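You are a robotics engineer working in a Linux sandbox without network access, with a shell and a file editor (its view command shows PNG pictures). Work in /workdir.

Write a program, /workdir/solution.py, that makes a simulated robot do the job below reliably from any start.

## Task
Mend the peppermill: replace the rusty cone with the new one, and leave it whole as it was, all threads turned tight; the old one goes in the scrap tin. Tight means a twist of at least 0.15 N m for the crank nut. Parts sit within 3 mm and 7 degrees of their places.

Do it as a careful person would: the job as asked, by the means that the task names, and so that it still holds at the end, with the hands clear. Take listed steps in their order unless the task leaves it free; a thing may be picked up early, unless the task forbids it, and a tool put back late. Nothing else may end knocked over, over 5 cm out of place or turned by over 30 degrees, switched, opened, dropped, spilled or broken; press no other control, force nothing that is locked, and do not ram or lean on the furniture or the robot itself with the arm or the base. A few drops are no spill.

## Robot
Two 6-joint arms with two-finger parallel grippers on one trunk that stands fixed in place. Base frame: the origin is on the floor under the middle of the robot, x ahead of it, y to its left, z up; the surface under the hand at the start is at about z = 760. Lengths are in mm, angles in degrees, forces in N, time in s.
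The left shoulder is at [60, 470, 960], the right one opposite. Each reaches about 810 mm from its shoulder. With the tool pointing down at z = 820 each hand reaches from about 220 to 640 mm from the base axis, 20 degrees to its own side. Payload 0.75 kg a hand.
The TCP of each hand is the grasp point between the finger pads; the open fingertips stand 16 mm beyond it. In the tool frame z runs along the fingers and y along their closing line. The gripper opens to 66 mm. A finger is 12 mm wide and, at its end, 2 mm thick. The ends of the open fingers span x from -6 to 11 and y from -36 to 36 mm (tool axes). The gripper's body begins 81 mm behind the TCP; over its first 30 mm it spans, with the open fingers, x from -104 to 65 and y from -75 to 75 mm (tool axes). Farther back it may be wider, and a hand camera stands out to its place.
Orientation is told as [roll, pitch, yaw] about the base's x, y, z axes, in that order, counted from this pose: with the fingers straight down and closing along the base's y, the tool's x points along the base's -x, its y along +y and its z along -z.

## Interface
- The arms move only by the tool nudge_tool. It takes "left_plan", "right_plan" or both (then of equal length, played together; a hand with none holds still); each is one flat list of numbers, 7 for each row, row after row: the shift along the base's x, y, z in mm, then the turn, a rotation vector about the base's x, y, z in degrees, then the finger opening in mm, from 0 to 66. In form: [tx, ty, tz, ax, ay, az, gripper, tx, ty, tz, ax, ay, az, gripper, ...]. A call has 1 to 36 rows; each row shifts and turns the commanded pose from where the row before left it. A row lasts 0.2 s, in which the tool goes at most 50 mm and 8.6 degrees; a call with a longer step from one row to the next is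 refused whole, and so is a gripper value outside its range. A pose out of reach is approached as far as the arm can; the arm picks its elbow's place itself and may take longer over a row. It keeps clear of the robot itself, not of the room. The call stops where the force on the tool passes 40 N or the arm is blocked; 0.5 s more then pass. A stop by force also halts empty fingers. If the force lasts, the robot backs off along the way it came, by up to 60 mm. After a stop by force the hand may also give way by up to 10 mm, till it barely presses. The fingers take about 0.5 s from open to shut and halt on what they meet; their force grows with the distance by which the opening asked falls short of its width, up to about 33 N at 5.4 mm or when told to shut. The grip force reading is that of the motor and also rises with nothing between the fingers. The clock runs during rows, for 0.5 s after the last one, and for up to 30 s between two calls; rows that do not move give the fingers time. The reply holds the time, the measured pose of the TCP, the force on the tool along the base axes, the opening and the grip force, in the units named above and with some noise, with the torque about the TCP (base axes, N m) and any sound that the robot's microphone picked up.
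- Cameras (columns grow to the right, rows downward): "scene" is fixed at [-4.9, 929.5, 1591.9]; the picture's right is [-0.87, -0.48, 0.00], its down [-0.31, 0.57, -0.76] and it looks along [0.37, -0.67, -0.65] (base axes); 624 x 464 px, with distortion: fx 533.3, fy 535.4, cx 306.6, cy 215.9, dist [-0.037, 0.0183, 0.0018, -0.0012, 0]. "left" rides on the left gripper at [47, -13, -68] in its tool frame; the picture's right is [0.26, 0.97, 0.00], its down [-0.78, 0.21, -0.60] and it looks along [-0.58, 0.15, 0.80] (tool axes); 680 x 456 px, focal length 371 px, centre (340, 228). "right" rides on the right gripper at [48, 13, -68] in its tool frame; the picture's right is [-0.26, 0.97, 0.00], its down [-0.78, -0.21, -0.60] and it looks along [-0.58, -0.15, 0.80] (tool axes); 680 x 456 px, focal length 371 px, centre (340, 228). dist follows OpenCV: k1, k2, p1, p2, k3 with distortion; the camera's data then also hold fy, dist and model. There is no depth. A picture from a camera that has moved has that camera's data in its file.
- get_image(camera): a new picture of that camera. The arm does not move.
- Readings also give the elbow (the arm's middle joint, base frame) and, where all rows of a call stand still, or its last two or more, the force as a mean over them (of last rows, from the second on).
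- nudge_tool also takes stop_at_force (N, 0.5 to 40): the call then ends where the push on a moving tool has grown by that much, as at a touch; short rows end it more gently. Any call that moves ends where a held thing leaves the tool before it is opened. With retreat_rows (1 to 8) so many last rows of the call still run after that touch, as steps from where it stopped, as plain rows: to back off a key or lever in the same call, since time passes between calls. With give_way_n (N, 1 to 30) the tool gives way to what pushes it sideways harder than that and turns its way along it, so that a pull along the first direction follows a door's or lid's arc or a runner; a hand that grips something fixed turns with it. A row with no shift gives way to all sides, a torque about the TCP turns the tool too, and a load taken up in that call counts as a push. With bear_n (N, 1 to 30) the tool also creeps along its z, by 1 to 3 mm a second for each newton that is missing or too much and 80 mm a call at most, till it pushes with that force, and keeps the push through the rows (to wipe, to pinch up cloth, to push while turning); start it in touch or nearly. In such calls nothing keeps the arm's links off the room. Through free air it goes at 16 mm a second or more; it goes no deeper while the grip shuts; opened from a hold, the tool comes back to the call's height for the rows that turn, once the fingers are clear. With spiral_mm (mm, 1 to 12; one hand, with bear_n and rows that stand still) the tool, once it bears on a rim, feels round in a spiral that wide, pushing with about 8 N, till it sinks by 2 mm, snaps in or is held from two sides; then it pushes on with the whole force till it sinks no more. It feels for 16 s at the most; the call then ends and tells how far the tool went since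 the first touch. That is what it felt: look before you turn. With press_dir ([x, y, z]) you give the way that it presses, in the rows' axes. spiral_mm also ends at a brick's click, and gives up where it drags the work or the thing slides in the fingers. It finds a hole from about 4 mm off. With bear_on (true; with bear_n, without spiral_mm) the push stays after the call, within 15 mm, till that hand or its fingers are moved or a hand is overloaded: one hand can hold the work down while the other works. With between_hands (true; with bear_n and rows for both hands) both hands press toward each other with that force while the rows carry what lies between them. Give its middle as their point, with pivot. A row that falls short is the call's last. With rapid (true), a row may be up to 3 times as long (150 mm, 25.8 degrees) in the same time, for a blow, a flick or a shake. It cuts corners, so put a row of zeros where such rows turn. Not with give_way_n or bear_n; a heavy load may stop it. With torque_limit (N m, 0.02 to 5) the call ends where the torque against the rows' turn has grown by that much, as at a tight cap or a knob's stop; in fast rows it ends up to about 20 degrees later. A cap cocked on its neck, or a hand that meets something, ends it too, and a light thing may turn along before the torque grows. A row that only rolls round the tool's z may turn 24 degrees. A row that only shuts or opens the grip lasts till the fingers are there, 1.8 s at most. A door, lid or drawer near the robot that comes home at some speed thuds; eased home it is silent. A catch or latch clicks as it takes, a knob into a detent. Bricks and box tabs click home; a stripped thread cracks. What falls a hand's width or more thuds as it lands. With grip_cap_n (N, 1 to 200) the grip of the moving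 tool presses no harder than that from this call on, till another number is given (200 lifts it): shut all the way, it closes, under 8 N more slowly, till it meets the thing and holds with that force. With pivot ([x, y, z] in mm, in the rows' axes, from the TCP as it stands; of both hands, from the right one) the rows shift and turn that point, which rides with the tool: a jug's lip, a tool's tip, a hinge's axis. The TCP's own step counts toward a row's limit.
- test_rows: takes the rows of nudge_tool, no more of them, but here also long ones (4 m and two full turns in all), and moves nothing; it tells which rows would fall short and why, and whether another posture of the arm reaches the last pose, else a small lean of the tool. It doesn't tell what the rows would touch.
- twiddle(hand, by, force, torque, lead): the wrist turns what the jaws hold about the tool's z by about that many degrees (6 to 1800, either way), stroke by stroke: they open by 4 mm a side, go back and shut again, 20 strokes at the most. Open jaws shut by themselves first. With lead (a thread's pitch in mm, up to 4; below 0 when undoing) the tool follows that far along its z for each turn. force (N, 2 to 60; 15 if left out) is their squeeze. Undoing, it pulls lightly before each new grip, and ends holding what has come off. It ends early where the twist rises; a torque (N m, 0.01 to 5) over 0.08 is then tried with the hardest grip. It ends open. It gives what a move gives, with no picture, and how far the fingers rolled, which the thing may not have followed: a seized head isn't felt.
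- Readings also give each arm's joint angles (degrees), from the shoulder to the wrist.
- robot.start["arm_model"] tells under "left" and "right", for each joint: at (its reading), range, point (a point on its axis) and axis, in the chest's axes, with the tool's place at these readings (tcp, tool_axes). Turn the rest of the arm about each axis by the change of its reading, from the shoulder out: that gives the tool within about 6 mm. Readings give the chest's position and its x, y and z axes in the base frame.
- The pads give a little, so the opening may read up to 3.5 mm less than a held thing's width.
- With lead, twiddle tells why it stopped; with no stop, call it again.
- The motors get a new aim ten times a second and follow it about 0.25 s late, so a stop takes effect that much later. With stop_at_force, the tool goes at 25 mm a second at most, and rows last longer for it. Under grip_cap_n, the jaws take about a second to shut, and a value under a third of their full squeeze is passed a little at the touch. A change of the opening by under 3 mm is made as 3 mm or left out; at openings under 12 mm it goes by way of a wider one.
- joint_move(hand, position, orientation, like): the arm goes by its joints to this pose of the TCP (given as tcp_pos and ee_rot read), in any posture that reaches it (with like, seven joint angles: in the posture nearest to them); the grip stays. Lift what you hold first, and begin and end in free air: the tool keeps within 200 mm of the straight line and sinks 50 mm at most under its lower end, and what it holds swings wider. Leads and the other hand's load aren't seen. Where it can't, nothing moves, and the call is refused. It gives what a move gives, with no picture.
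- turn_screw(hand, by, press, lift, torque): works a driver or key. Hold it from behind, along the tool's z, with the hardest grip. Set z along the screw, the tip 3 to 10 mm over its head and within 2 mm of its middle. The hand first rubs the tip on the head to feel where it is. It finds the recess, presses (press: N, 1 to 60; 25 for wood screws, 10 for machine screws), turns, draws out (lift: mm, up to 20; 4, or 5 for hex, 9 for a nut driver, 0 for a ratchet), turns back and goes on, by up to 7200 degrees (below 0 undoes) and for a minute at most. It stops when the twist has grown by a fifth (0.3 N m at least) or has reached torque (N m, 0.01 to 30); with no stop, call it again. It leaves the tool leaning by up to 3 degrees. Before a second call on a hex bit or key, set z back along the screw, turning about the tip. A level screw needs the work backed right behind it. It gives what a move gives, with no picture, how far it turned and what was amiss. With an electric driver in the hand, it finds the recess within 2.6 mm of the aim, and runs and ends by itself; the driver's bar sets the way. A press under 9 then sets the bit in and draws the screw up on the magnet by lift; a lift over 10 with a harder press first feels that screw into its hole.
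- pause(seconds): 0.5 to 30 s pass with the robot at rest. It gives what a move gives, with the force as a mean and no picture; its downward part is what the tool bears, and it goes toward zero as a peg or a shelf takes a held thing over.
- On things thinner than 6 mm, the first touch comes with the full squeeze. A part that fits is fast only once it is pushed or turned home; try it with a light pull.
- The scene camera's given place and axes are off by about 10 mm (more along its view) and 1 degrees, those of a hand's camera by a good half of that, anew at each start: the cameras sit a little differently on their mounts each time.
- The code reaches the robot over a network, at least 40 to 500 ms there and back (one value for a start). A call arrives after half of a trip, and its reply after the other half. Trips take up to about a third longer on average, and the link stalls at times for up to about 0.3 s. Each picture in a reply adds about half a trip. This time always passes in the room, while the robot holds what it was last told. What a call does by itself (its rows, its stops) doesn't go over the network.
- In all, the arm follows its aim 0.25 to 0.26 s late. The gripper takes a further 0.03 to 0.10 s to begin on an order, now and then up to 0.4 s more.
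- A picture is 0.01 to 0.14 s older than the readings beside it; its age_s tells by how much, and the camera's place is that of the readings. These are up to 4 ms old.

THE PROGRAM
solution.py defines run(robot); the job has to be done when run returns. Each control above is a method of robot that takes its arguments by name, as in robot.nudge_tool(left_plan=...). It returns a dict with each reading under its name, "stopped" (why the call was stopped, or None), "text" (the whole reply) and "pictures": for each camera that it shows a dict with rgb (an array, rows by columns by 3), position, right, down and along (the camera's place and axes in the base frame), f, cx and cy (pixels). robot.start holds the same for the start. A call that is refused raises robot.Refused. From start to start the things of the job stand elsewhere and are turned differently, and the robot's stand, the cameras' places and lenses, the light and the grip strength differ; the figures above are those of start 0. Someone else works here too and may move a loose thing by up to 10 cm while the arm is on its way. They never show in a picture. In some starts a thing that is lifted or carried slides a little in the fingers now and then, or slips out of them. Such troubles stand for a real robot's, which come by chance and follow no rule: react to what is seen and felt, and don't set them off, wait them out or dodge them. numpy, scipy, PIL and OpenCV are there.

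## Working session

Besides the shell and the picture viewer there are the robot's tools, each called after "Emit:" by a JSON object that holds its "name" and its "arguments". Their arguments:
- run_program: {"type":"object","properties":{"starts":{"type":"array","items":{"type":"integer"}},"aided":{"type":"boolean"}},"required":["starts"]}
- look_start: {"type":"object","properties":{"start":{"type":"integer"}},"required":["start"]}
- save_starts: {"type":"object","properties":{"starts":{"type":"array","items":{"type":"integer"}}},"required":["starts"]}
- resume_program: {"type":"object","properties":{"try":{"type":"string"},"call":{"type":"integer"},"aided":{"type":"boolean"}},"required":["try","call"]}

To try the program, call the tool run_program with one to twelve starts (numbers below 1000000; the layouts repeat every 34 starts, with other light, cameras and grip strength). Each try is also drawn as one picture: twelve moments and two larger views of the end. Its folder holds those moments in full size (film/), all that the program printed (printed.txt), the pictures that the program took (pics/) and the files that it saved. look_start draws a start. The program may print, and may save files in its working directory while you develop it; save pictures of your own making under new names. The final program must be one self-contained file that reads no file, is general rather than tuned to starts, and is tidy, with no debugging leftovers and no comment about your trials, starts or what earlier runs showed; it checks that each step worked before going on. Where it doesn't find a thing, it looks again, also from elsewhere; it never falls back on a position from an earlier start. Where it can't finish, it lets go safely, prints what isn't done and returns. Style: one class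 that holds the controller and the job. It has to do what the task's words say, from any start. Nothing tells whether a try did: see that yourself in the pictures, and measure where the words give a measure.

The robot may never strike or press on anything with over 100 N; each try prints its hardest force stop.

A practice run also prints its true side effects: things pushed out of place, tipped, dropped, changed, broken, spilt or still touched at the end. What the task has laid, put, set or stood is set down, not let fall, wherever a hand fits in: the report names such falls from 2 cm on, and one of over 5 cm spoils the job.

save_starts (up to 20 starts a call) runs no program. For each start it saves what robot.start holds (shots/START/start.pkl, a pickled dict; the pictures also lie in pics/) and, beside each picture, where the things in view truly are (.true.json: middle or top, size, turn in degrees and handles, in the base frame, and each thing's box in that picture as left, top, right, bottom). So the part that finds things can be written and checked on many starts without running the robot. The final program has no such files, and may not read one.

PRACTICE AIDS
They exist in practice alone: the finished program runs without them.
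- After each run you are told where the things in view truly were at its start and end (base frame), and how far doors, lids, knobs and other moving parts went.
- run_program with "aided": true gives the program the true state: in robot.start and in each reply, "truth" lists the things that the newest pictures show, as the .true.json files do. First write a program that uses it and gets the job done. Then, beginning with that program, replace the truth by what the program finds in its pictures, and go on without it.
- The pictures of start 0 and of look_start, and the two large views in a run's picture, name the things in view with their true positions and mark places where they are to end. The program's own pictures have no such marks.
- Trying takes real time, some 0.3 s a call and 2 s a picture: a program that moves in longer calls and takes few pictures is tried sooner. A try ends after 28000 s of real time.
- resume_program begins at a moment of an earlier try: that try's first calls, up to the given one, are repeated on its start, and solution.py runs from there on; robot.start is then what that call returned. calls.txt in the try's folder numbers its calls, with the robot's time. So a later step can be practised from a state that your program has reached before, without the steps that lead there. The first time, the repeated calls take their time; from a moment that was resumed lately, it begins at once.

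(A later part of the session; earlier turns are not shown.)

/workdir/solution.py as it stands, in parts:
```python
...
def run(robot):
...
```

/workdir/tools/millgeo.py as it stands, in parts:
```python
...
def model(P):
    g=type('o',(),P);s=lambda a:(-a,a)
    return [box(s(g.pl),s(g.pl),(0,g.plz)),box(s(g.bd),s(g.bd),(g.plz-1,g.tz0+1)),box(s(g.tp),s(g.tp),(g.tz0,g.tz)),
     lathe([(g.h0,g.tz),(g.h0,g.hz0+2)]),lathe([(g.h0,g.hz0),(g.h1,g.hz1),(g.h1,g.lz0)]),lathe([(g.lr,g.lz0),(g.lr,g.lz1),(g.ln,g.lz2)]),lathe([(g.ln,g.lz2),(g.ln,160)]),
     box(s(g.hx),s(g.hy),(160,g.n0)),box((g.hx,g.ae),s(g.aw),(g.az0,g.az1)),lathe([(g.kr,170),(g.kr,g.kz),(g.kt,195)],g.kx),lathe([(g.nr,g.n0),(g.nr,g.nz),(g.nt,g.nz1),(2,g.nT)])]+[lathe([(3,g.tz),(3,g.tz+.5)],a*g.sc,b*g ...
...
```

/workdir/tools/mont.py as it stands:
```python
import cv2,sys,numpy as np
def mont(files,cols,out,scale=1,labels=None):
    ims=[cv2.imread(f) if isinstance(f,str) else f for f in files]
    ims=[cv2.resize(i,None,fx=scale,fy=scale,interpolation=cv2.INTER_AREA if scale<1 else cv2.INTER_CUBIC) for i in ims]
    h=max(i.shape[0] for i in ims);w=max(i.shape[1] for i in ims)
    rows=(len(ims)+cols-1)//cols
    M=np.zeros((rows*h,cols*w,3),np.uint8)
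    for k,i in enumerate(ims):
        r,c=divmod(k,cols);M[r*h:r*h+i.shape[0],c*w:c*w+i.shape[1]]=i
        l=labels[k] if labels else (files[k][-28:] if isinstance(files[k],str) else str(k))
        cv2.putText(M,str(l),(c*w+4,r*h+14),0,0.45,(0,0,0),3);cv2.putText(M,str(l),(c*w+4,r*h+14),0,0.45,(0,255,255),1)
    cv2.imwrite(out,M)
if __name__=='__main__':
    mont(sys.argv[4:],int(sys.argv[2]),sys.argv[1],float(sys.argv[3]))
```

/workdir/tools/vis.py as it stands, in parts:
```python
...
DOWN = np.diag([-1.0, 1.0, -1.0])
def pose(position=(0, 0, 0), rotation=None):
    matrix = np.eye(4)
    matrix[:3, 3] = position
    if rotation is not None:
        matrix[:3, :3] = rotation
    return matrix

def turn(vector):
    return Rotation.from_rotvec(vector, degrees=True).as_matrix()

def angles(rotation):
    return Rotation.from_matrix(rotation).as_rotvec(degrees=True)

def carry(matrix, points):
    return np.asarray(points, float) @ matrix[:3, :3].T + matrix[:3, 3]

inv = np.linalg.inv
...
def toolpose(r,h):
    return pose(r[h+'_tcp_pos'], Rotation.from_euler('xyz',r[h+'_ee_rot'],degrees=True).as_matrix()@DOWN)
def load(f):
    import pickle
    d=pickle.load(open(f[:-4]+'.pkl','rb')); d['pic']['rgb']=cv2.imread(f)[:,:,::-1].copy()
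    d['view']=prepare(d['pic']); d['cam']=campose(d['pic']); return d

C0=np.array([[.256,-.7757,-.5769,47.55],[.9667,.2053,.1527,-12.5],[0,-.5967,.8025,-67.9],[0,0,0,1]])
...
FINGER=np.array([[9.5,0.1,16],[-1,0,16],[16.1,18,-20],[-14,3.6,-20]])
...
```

View /workdir/v/a.png

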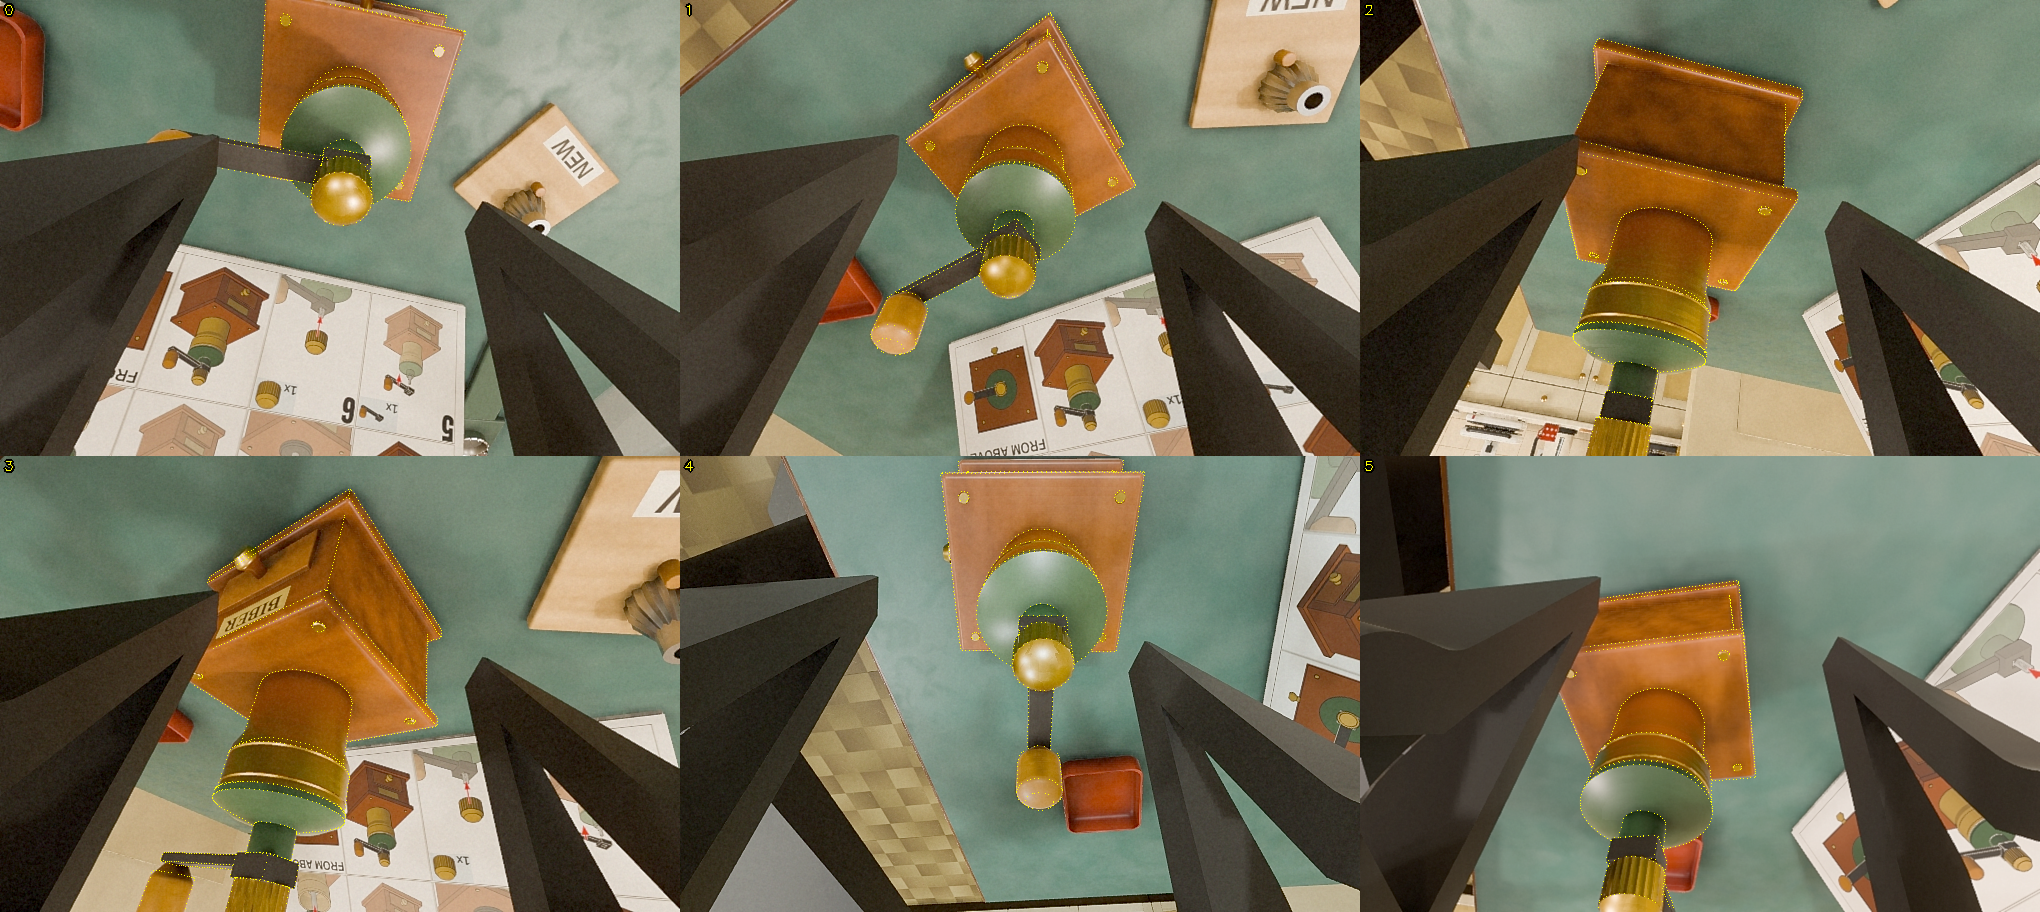

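```bash
cd /workdir
cat > tools/err.py <<'E'
import sys; sys.path.insert(0,'tools')
from geo import *
P,I=pickle.load(open('tools/mill.pkl','rb'))
for d in I:
    T=d['W']@inv(d['place'])@inv(d['mount']);R=d['tool']
    print(d['s'],d['k'],'sc %.2f'%d['sc'],np.round(d['last']['left_joint angles'])[[0,1,3,4,5,6]],'dp',(T[:3,3]-R[:3,3]).round(1),'dr',angles(T[:3,:3]@R[:3,:3].T).round(1),'tool',angles(R[:3,:3].T@T[:3,:3]).round(1))
E
python3 tools/err.py
```

```text
1 0 sc 0.50 [50. 18. 68.  0. 94. 50.] dp [-2.3 -3.1 -0.4] dr [-2.5  1.6  0.4] tool [ 2.5  1.6 -0.4]
1 1 sc 0.60 [46. 24. 69. -0. 88. 46.] dp [-1.7 -2.3 -0.5] dr [-2.6  1.3  0.8] tool [ 2.6  1.3 -0.8]
1 2 sc 0.61 [44. 26. 66.  0. 87. 45.] dp [-1.6 -2.1 -0.2] dr [-2.7  1.2  0.9] tool [ 2.7  1.2 -0.9]
1 3 sc 0.56 [44. 27. 64.  1. 90. -0.] dp [-1.7 -2.4 -0.3] dr [-2.8  1.   0.8] tool [ 2.7 -1.3 -0.8]
1 4 sc 0.50 [44. 15. 83.  1. 83. -1.] dp [-2.4 -3.4 -0.5] dr [-2.8  0.9  1.1] tool [ 2.7 -1.4 -1.1]
1 5 sc 0.63 [ 44.  28.  63.   1.  91. -46.] dp [-2.3 -3.  -0.3] dr [-2.8  0.8  0.7] tool [ 0.8 -2.8 -0.6]
1 6 sc 0.52 [ 38.  19.  78.   1.  86. -52.] dp [-2.4 -3.3  0.4] dr [-2.6  0.5  1. ] tool [ 0.5 -2.7 -0.9]
1 7 sc 0.54 [ 40.  29.  60.   1.  93. -94.] dp [-2.8 -2.1 -0. ] dr [-3.1  0.6  0.8] tool [-1.7 -2.7 -0.7]
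1 8 sc 0.55 [ 34.  16.  82.   1.  85. -56.] dp [-2.6 -3.3  0.4] dr [-2.7  0.4  1.1] tool [ 0.4 -2.7 -0.9]
1 9 sc 0.60 [ 34.  17.  92.   1.  72. -56.] dp [-2.2 -2.6  0.4] dr [-2.5  0.3  1.7] tool [ 0.3 -2.6 -1.6]
1 10 sc 0.54 [ 25.  15. 106.  23.  56. -77.] dp [2.3 0.3 3.1] dr [-2.5 -0.4  2.6] tool [-1.2 -2.6 -2.2]
1 11 sc 0.46 [ 43.   1. 124.   3.  36.  -4.] dp [-0.6  0.6  1.7] dr [-2.1  0.4  2.4] tool [ 0.9 -1.3 -2.8]
1 12 sc 0.54 [ 63.  12. 109. -23.  52.  76.] dp [-4.7  0.5 -2.7] dr [-1.8  1.6  1.7] tool [ 1.1  1.6 -2.2]
1 13 sc 0.53 [55. 15. 96. -0. 69. 56.] dp [-3.1 -2.5  0.1] dr [-2.2  1.7  1.7] tool [ 2.2  1.7 -1.7]
1 14 sc 0.54 [55. 13. 87. -0. 82. 56.] dp [-2.7 -3.   0.1] dr [-2.4  2.   1.1] tool [ 2.4  2.  -1.1]
1 15 sc 0.48 [52. 28. 62. -1. 91. 96.] dp [-1.8 -1.6 -1.1] dr [-2.6  1.6  0.7] tool [ 0.8  3.  -0.7]
1 16 sc 0.55 [45. 28. 63. -1. 90. 90.] dp [-1.5 -1.5 -0.2] dr [-2.9  1.3  0.7] tool [ 1.1  3.  -0.7]
1 17 sc 0.61 [46. 25. 68.  0. 88. 46.] dp [-1.8 -2.2 -0.2] dr [-2.7  1.2  0.9] tool [ 2.7  1.2 -0.8]
2 0 sc 0.52 [ 48.  46.  21.   0. 114.  48.] dp [ 1.6 -0.7 -2.8] dr [ 1.8 -0.8 -2. ] tool [-1.8 -0.8  2. ]
2 1 sc 0.58 [ 45.  55.  13.   0. 112.  45.] dp [ 1.1  0.9 -3.5] dr [ 1.8 -0.8 -2.1] tool [-1.8 -0.8  2.1]
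2 2 sc 0.59 [ 45.  55.  13.   0. 112.  45.] dp [ 1.   1.  -3.5] dr [ 1.9 -0.7 -2.1] tool [-1.9 -0.7  2.1]
2 3 sc 0.61 [ 45.  54.  14.   0. 112.  20.] dp [ 0.9  0.3 -3.2] dr [ 1.9 -0.8 -2. ] tool [-2.1  0.1  2. ]
2 4 sc 0.53 [45. 29. 61.  0. 91. 20.] dp [ 2.3 -0.1 -2.1] dr [ 1.9 -0.8 -2.8] tool [-2.1  0.1  2.8]
2 5 sc 0.55 [ 45.  53.  17.   1. 112. -24.] dp [ 0.5 -0.2 -3.4] dr [ 1.7 -1.  -2.1] tool [-1.6  1.2  2.1]
2 6 sc 0.48 [ 39.  33.  54.   1.  94. -30.] dp [ 0.8 -0.3 -2.8] dr [ 1.8 -1.1 -2.6] tool [-1.7  1.4  2.5]
2 7 sc 0.58 [ 41.  54.  14.   1. 114. -70.] dp [-0.9  0.3 -3.6] dr [ 1.5 -1.  -2.2] tool [-0.3  1.8  2.1]
2 8 sc 0.53 [ 36.  28.  63.   1.  91. -32.] dp [ 0.5 -0.3 -2. ] dr [ 2.1 -1.  -2.7] tool [-1.8  1.6  2.6]
2 9 sc 0.52 [ 36.  28.  75.   1.  78. -32.] dp [ 0.7  0.4 -1.9] dr [ 2.2 -1.  -3. ] tool [-1.8  1.7  2.9]
2 10 sc 0.49 [ 28.  24.  91.  22.  59. -50.] dp [-1.7  1.4 -3.7] dr [ 1.6 -1.6 -3.3] tool [-1.   1.4  3.6]
2 11 sc 0.47 [ 44.  11. 111.   1.  39.  21.] dp [-1.1 -0.3 -2.9] dr [ 2.1 -1.5 -3.3] tool [-1.4 -0.1  4. ]
2 12 sc 0.56 [ 62.  22.  94. -22.  58.  94.] dp [ 2.4 -1.2 -0.8] dr [ 2.7 -1.2 -3. ] tool [-0.9 -1.7  3.7]
2 13 sc 0.56 [55. 26. 78. -1. 76. 77.] dp [ 2.8 -0.4 -2.1] dr [ 2.  -0.8 -2.9] tool [-1.5 -1.5  2.9]
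2 14 sc 0.57 [55. 25. 68. -1. 88. 77.] dp [ 4.3 -0.8 -2. ] dr [ 2.  -0.5 -2.5] tool [-1.6 -1.3  2.5]
2 15 sc 0.34 [ 52.  53.  16.  -1. 112. 118.] dp [ 1.3  3.3 -2.7] dr [ 0.  -0.7 -2.4] tool [ 0.7 -0.3  2.4]
2 16 sc 0.57 [ 45.  51.  22.  -1. 108. 113.] dp [ 1.6  1.1 -2.4] dr [ 1.6 -0.7 -2.2] tool [ 0.1 -1.8  2.2]
2 17 sc 0.53 [ 46.  42.  40.  -1. 100.  69.] dp [ 2.7  0.1 -2.9] dr [ 1.8 -0.8 -2.5] tool [-1.4 -1.5  2.4]
3 0 sc 0.50 [59. 24. 59. -0. 98. 59.] dp [ 5.   4.5 -2.3] dr [ 2.6 -0.4  3.2] tool [-2.6 -0.3 -3.2]
3 1 sc 0.62 [55. 28. 61. -0. 90. 55.] dp [ 4.5  4.4 -1.6] dr [ 2.6 -0.1  3. ] tool [-2.6 -0.1 -2.9]
3 2 sc 0.66 [53. 31. 59. -0. 91. 53.] dp [ 3.9  4.2 -1.9] dr [ 2.6 -0.1  3. ] tool [-2.7 -0.1 -3. ]
3 3 sc 0.57 [53. 32. 56.  1. 93.  8.] dp [ 3.5  3.6 -2.4] dr [ 2.7 -0.4  3.1] tool [-2.2  1.6 -3.2]
3 4 sc 0.47 [53. 19. 77.  1. 85.  8.] dp [ 4.1  3.7 -2. ] dr [ 2.8 -0.5  2.9] tool [-2.3  1.6 -2.9]
3 5 sc 0.66 [ 53.  32.  55.   1.  94. -37.] dp [ 3.2  3.3 -2. ] dr [ 2.7 -0.4  3.1] tool [-0.4  2.6 -3.1]
3 6 sc 0.48 [ 47.  21.  74.   1.  87. -42.] dp [ 3.4  3.4 -1.2] dr [ 2.7 -0.   2.7] tool [-0.   2.6 -2.8]
3 7 sc 0.57 [ 49.  32.  55.   1.  96. -85.] dp [ 1.8  3.9 -2.1] dr [ 2.3 -0.4  3.1] tool [ 1.3  1.8 -3.2]
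3 8 sc 0.50 [ 45.  16.  81.   1.  85. -46.] dp [ 2.9  3.2 -1.1] dr [2.8 0.1 2.8] tool [ 0.1  2.6 -2.9]
3 9 sc 0.55 [ 45.  18.  91.   1.  72. -46.] dp [ 3.4  2.7 -1.3] dr [2.9 0.3 2.4] tool [ 0.3  2.8 -2.5]
3 10 sc 0.53 [ 36.  13. 108.  22.  52. -66.] dp [ 0.4  1.9 -3.1] dr [2.  2.  1.2] tool [ 1.5  2.  -1.9]
3 11 sc 0.51 [ 56.   4. 120.  -5.  37.  14.] dp [ 3.8  3.2 -3.2] dr [1.9 0.4 2.2] tool [-1.8  1.6 -1.8]
3 12 sc 0.56 [ 72.  19.  98. -22.  59.  83.] dp [ 6.7  3.3 -0.1] dr [ 0.9 -1.2  2.8] tool [-1.9 -1.2 -2.3]
3 13 sc 0.52 [65. 20. 88. -0. 72. 65.] dp [ 5.6  4.9 -1.4] dr [ 2.3 -0.4  2.3] tool [-2.4 -0.4 -2.3]
3 14 sc 0.52 [65. 19. 77. -0. 85. 64.] dp [ 6.   5.1 -1.6] dr [ 2.4 -0.5  2.8] tool [-2.4 -0.4 -2.8]
3 15 sc 0.46 [ 60.  35.  50.  -1.  95. 104.] dp [ 4.2  4.9 -1.9] dr [ 2.6 -0.3  3.3] tool [-1.7 -2.  -3.2]
3 16 sc 0.53 [54. 33. 55. -1. 93. 99.] dp [ 4.1  4.6 -1. ] dr [ 2.6 -0.   3.1] tool [-1.8 -1.8 -3.1]
3 17 sc 0.63 [55. 30. 61.  0. 91. 55.] dp [ 4.4  4.6 -1.5] dr [ 2.6 -0.1  2.9] tool [-2.5 -0.1 -2.9]
```

```bash
cd /workdir; cat >> tools/vis.py <<'E'
JOINTS=[0,1,3,4,5,6]
def chain(model,chest,q):
    """tool pose and joint axes/points in the base frame at joint angles q (6)."""
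    M=pose(chest);axes=[];points=[]
    for j,a in zip(JOINTS,q):
        ax,p=np.array(model['axis'][j]),np.array(model['point'][j]);ax=ax/np.linalg.norm(ax)
        axes.append(M[:3,:3]@ax);points.append(carry(M,p))
        R=turn(ax*(a-model['at'][j]));M=M@pose(p-R@p,R)
    return M@pose(model['tcp'],Rotation.from_matrix(np.array(model['tool_axes']).T).as_matrix()),np.array(axes),np.array(points)
def jac(model,chest,q):
    T,ax,p=chain(model,chest,q)
    return np.vstack([np.radians(np.cross(ax,T[:3,3]-p)).T,ax.T])
def diff(A,B): return np.append(A[:3,3]-B[:3,3],angles(A[:3,:3]@B[:3,:3].T))
E
cat > tools/err2.py <<'E'
import sys; sys.path.insert(0,'tools')
from geo import *
P,I=pickle.load(open('tools/mill.pkl','rb'))
for s in(1,2,3):
    st=pickle.load(open(f'shots/{s}/start.pkl','rb'));M=st['arm_model']['left'];ch=st['chest position']
    D=[d for d in I if d['s']==s and d['sc']>.4];A=[];B=[];fk=[]
    for d in D:
        q=np.array(d['last']['left_joint angles'])[JOINTS]
        T=d['W']@inv(d['place'])@inv(d['mount']);R=d['tool'];fk.append(diff(chain(M,ch,q)[0],R))
        J=jac(M,ch,q);Rt=R[:3,:3];Z=np.zeros((3,3));r=R[:3,3]-d['W'][:3,3]
        A.append(dict(q=J,bt=np.vstack([np.eye(3),Z]),yaw=np.r_[np.radians(np.cross([0,0,1],r)),0,0,1][:,None],tt=np.vstack([Rt,Z]),tr=np.vstack([Z,Rt]),qr=np.vstack([0*J[:3],J[3:]]),sag=J[:,1:2]*(R[0,3]-60)**0*np.hypot(R[0,3]-60,R[1,3]-470)/500));B.append(diff(T,R))
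    print('start',s,'fk err',np.abs(fk).max(0).round(2))
    W=np.array([1,1,1,3,3,3.])
    for keys in(['q','bt','yaw'],['q','bt','yaw','tt'],['q','bt','yaw','tt','tr'],['q','bt','yaw','tt','tr','sag'],['qr','bt','yaw','tt']):
        X=np.vstack([np.hstack([a[k] for k in keys])*W[:,None] for a in A]);y=np.concatenate([b*W for b in B])
        x=np.linalg.solve(X.T@X+1e-3*np.eye(X.shape[1]),X.T@y);e=(y-X@x).reshape(-1,6)/W
        print(keys,e.std(0).round(2),x.round(1))
E
python3 tools/err2.py
```

```text
start 1 fk err [0.68 0.47 0.55 0.1  0.09 0.07]
['q', 'bt', 'yaw'] [0.5  0.49 0.37 0.15 0.2  0.05] [-0.9 -0.   0.3  2.7 -1.4 -0.4 -3.   2.   1.3  0.2]
['q', 'bt', 'yaw', 'tt'] [0.26 0.23 0.36 0.15 0.2  0.05] [-1.   0.1  0.   2.7 -1.3 -0.3 -4.4  2.2 -2.3  0.1 -0.9 -0.2 -3.1]
['q', 'bt', 'yaw', 'tt', 'tr'] [0.22 0.21 0.36 0.13 0.12 0.06] [-1.   0.   0.   2.8 -1.3 -2.1 -4.3  2.5 -2.7 -0.  -0.9 -0.3 -3.1 -0.2  0.1 -1.9]
['q', 'bt', 'yaw', 'tt', 'tr', 'sag'] [0.22 0.22 0.34 0.13 0.12 0.06] [-0.9 -0.2  0.1  2.8 -1.3 -1.9 -4.1  2.3 -3.4  0.  -0.9 -0.3 -3.4 -0.2  0.1 -1.7  0.2]
['qr', 'bt', 'yaw', 'tt'] [1.16 0.85 1.14 0.14 0.2  0.06] [-2.4 -0.  -0.   2.7 -1.1 -0.9 -2.4 -2.2 -6.9 -0.8 -0.6 -0.5 -7. ]
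start 2 fk err [0.68 0.59 0.35 0.1  0.07 0.09]
['q', 'bt', 'yaw'] [0.72 0.72 0.37 0.17 0.28 0.17] [ 0.2  0.6 -0.3 -2.   0.4 -2.8 -1.2 -2.8  1.   0.4]
['q', 'bt', 'yaw', 'tt'] [0.39 0.49 0.36 0.17 0.28 0.17] [ 0.5  0.5 -0.5 -2.   0.6 -2.7  0.1 -0.7 -5.5  0.5 -1.1 -0.5 -5.1]
['q', 'bt', 'yaw', 'tt', 'tr'] [0.4  0.46 0.35 0.15 0.15 0.12] [ 0.4  0.5 -0.5 -1.8  0.6 -5.  -0.1 -0.7 -6.   0.4 -1.  -0.7 -5.1 -0.4  0.  -2.4]
['q', 'bt', 'yaw', 'tt', 'tr', 'sag'] [0.4  0.46 0.32 0.15 0.15 0.12] [ 0.4  0.1 -0.4 -1.8  0.7 -5.3  0.2 -1.  -7.2  0.4 -1.  -0.7 -5.6 -0.4  0.  -2.7  0.2]
['qr', 'bt', 'yaw', 'tt'] [0.97 0.42 0.76 0.18 0.26 0.17] [-0.3  0.   0.  -2.   0.6 -3.6  1.2  1.4 -5.5  0.6 -0.9 -0.9 -2.8]
start 3 fk err [0.8  0.33 0.88 0.12 0.09 0.1 ]
['q', 'bt', 'yaw'] [0.51 0.51 0.37 0.16 0.2  0.09] [ 0.2  0.2 -0.2 -1.7  2.   3.6  3.9 -3.5 -1.3 -0.4]
['q', 'bt', 'yaw', 'tt'] [0.22 0.23 0.34 0.16 0.21 0.09] [ 0.1  0.3 -0.4 -1.7  2.1  3.7  2.6 -3.  -4.  -0.6 -0.9 -0.2 -2.5]
['q', 'bt', 'yaw', 'tt', 'tr'] [0.2  0.22 0.34 0.14 0.14 0.09] [ 0.1  0.3 -0.4 -1.6  2.   4.6  2.6 -2.9 -4.3 -0.6 -1.  -0.3 -2.5 -0.2  0.1  0.9]
['q', 'bt', 'yaw', 'tt', 'tr', 'sag'] [0.2  0.22 0.33 0.14 0.14 0.09] [ 0.1  0.  -0.4 -1.6  2.1  4.6  2.8 -3.1 -5.  -0.6 -1.  -0.3 -2.8 -0.2  0.1  0.9  0.2]
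['qr', 'bt', 'yaw', 'tt'] [0.81 0.48 0.8  0.16 0.2  0.09] [ 0.4 -0.2 -0.2 -1.7  2.3  3.2  3.3  4.6  1.6  0.1 -1.3 -0.2  3.4]
```

```bash
cd /workdir
cat > tools/lag.py <<'E'
import sys; sys.path.insert(0,'tools')
from geo import *
def ik(M,ch,q,T):
    q=np.array(q,float)
    for _ in range(6): q+=np.linalg.solve(jac(M,ch,q),diff(T,chain(M,ch,q)[0]))
    return q
for run,s in(('005_start1',1),('006_start1',1),('006_start3',3)):
    st=pickle.load(open(f'shots/{s}/start.pkl','rb'));M=st['arm_model']['left'];ch=st['chest position']
    L=[l for l in pickle.load(open(f'runs/{run}/log.pkl','rb')) if l['h']=='left'];prev=None;print(run)
    for l in L[:(30 if run[2]=='5' else 38)]:
        q0=np.array(l['left_joint angles'])[JOINTS];q=ik(M,ch,q0,toolpose(l,'left'))
        qc=ik(M,ch,q0,pose(l['cp'],Rotation.from_euler('xyz',l['cr'],degrees=True).as_matrix()@DOWN))
        if prev is not None and l['tag']!='pause' and (run[2]=='6' or L.index(l)%2): print(q[:3].round(),'move',(q-prev).round(1),'lag',(qc-q).round(2))
        prev=q
E
python3 tools/lag.py
```

```text
005_start1Traceback (most recent call last):
  File "/workdir/tools/lag.py", line 13, in <module>
    if prev is not None and l['tag']!='pause' and (run[2]=='6' or L.index(l)%2): print(q[:3].round(),'move',(q-prev).round(1),'lag',(qc-q).round(2))
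                                                                  ~~~~~~~^^^
ValueError: The truth value of an array with more than one element is ambiguous. Use a.any() or a.all()
```

```bash
cd /workdir; sed -i 's/for l in L\[:(30 if run\[2\]==.5. else 38)\]:/for i,l in enumerate(L[:(26 if run[2]=="5" else 36)]):/; s/L.index(l)%2/i%2/' tools/lag.py; python3 tools/lag.py
```

```text
005_start1
[44. 27. 61.] move [-0.2  0.3 -0.6 -0.   0.2 -0.2] lag [-0.27  0.16 -0.62 -0.07  0.25 -0.17]
[44. 28. 60.] move [-0.2  0.4 -0.8 -0.   0.4 -0.2] lag [-0.3   0.19 -0.57 -0.07  0.16 -0.2 ]
[44. 28. 60.] move [-0.   0.3 -0.3 -0.   0.  -0.1] lag [-0.3   0.44 -1.13 -0.07  0.48 -0.21]
[44. 28. 60.] move [-0.  0. -0. -0.  0. -0.] lag [-0.04 -0.13 -0.17 -0.07  0.09  0.06]
[44. 28. 60.] move [ 0.  -0.1  0.4 -0.  -0.1  0. ] lag [ 0.2  -0.65 -0.16 -0.06  0.17  0.3 ]
[44. 28. 61.] move [ 0.1 -0.   0.5 -0.  -0.2  0. ] lag [ 0.28 -1.21  0.1  -0.05  0.05  0.49]
[44. 28. 62.] move [ 0.1 -0.4  0.6  0.  -0.3  0.1] lag [ 0.32 -1.15  0.08 -0.06  0.15  0.52]
[44. 27. 63.] move [ 0.  -0.4  0.6  0.  -0.2  0. ] lag [ 0.16 -0.96 -0.16 -0.06  0.2   0.37]
[44. 27. 63.] move [-0.  -0.2  0.3 -0.  -0.1 -0. ] lag [-0.09 -1.18  0.13 -0.05 -0.01  0.12]
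[44. 26. 64.] move [-0.  -0.1  0.3 -0.  -0.  -0. ] lag [-0.32 -1.15  0.08 -0.05  0.01 -0.11]
[44. 26. 65.] move [-0.  -0.1  0.2  0.  -0.3 -0. ] lag [-0.08 -0.71 -0.62 -0.06  0.41 -0.07]
006_start1
[46. 23. 69.] move [-3.8  5.6  0.3 -0.  -6.3 -3.6] lag [-0.14  0.51 -0.38  0.08  0.23 -0.24]
[44. 26. 67.] move [-1.7  3.  -2.2  0.  -0.2 -1.5] lag [-0.13  0.68 -1.65  0.07  0.61 -0.34]
[44. 27. 64.] move [ -0.1   0.4  -2.6   0.7   2.5 -45. ] lag [ 0.01  0.14 -0.81 -0.8   0.16 -0.39]
[44. 15. 82.] move [ -0.1 -11.6  18.6   0.   -6.6  -0.2] lag [ 0.04 -1.07  0.35 -0.8  -0.19 -0.17]
[44. 27. 63.] move [ -0.1  12.3 -19.8   0.1   7.8 -44.9] lag [ 0.29 -0.49  0.33 -0.98 -1.12 -0.12]
[38. 19. 77.] move [-6.5 -8.8 14.7 -0.1 -5.2 -6.6] lag [ 0.31 -1.69  1.25 -0.98 -1.47  0.09]
[40. 29. 61.] move [  2.9  10.1 -16.8  -0.3   7.1 -41.5] lag [ 0.46 -1.36  1.76 -0.75 -2.75 -0.34]
[34. 16. 82.] move [ -6.2 -13.4  21.6   0.5  -8.2  37.5] lag [ 0.34 -2.13  1.97 -1.09 -2.37  1.05]
[34. 17. 91.] move [  0.    1.6   9.5   0.  -12.4  -0. ] lag [ 0.33 -0.55  1.58 -1.11 -2.25  0.98]
[ 25.  15. 106.] move [ -9.4  -2.5  14.2  21.5 -16.8 -20.9] lag [ 0.19 -1.42  1.18  0.1  -2.37 -0.29]
[ 43.   1. 124.] move [ 18.3 -13.3  18.  -19.8 -20.   72.7] lag [ 0.79 -0.32  0.02 -2.55 -0.29  3.2 ]
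[ 63.  12. 109.] move [ 20.   10.6 -14.7 -25.9  16.4  80.4] lag [ 0.12  0.91 -1.45  0.27  0.57  0.06]
[55. 15. 96.] move [ -8.    2.8 -12.9  22.1  16.9 -20.5] lag [-0.27  0.62 -1.04  0.8   0.57 -0.75]
[55. 13. 87.] move [-0.  -2.  -9.   0.  12.3 -0. ] lag [-0.23 -0.62 -1.04  0.52  0.56 -0.61]
[52. 28. 62.] move [ -3.2  15.2 -24.6  -0.4   9.   41. ] lag [-0.66 -0.06 -0.33  0.93 -0.32 -0.16]
[45. 28. 63.] move [-7.2  0.1  0.7  0.  -0.7 -6.4] lag [-0.43 -0.93  0.27  0.9  -0.05 -0.84]
[46. 25. 68.] move [  1.1  -2.8   5.1   1.1  -2.1 -43.6] lag [ 0.18 -1.28  0.28 -0.16  0.16 -0.51]
006_start3
[55. 28. 61.] move [-4.1  4.2  1.9 -0.  -6.8 -3.8] lag [-0.12  0.86 -0.68  0.16  0.29 -0.32]
[53. 31. 59.] move [-1.9  2.8 -2.3  0.   0.1 -1.7] lag [-0.05  0.99 -1.61  0.12  0.46 -0.35]
[53. 32. 56.] move [ -0.2   1.   -3.2   1.1   2.9 -45.3] lag [ 0.13  0.11 -0.38 -1.   -0.39  0.07]
[53. 19. 77.] move [  0.3 -12.8  21.4  -0.   -8.    0.3] lag [ 1.   -0.68 -0.05 -1.05 -0.24  0.89]
[53. 32. 55.] move [ -0.4  13.3 -22.4   0.3   9.5 -45.2] lag [ 0.25 -0.28  0.28 -1.34 -1.38 -0.04]
[47. 21. 74.] move [ -5.4 -11.   18.9  -0.   -7.1  -5.5] lag [ 0.37 -1.77  1.54 -1.23 -1.84  0.13]
[49. 32. 55.] move [  1.7  11.3 -19.2  -0.5   8.3 -42.7] lag [ 0.55 -1.35  1.98 -0.72 -3.08 -0.29]
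[45. 16. 81.] move [ -4.4 -15.8  25.9   0.6 -10.4  39.3] lag [ 0.31 -1.63  1.35 -1.25 -1.86  0.93]
[45. 18. 91.] move [ -0.    1.3   9.9   0.1 -12.4  -0. ] lag [ 0.33  0.27  0.52 -1.25 -1.58  0.82]
[ 36.  13. 107.] move [ -8.3  -4.2  16.7  20.2 -20.8 -20.3] lag [ 0.31 -0.96  0.71 -0.23 -2.49  0.31]
[ 56.   4. 120.] move [ 20.1  -9.   12.  -26.5 -14.1  80.6] lag [ 1.    0.22 -0.42 -2.44 -0.43  2.96]
[72. 18. 99.] move [ 16.   14.2 -21.  -17.8  21.1  68.7] lag [ 0.27  1.24 -1.77  0.22  0.63  0.34]
[65. 20. 88.] move [ -7.7   1.3 -10.6  22.   13.1 -18.5] lag [-0.32  1.24 -1.89  0.52  0.99 -0.48]
[65. 19. 77.] move [ -0.   -0.8 -10.3   0.   12.7  -0.2] lag [-0.23 -0.6  -1.05  0.16  0.39 -0.14]
[60. 35. 50.] move [ -4.2  15.7 -26.9  -0.8  10.4  39.9] lag [-0.67  0.33 -0.92  0.92  0.15  0.31]
[54. 33. 55.] move [-6.7 -1.7  4.7  0.  -2.1 -5.5] lag [-0.52 -1.37  0.21  0.92 -0.09 -0.89]
[55. 30. 61.] move [  1.   -3.4   5.5   0.9  -2.5 -43.6] lag [ 0.34 -0.99 -0.27 -0.01  0.4  -0.36]
```

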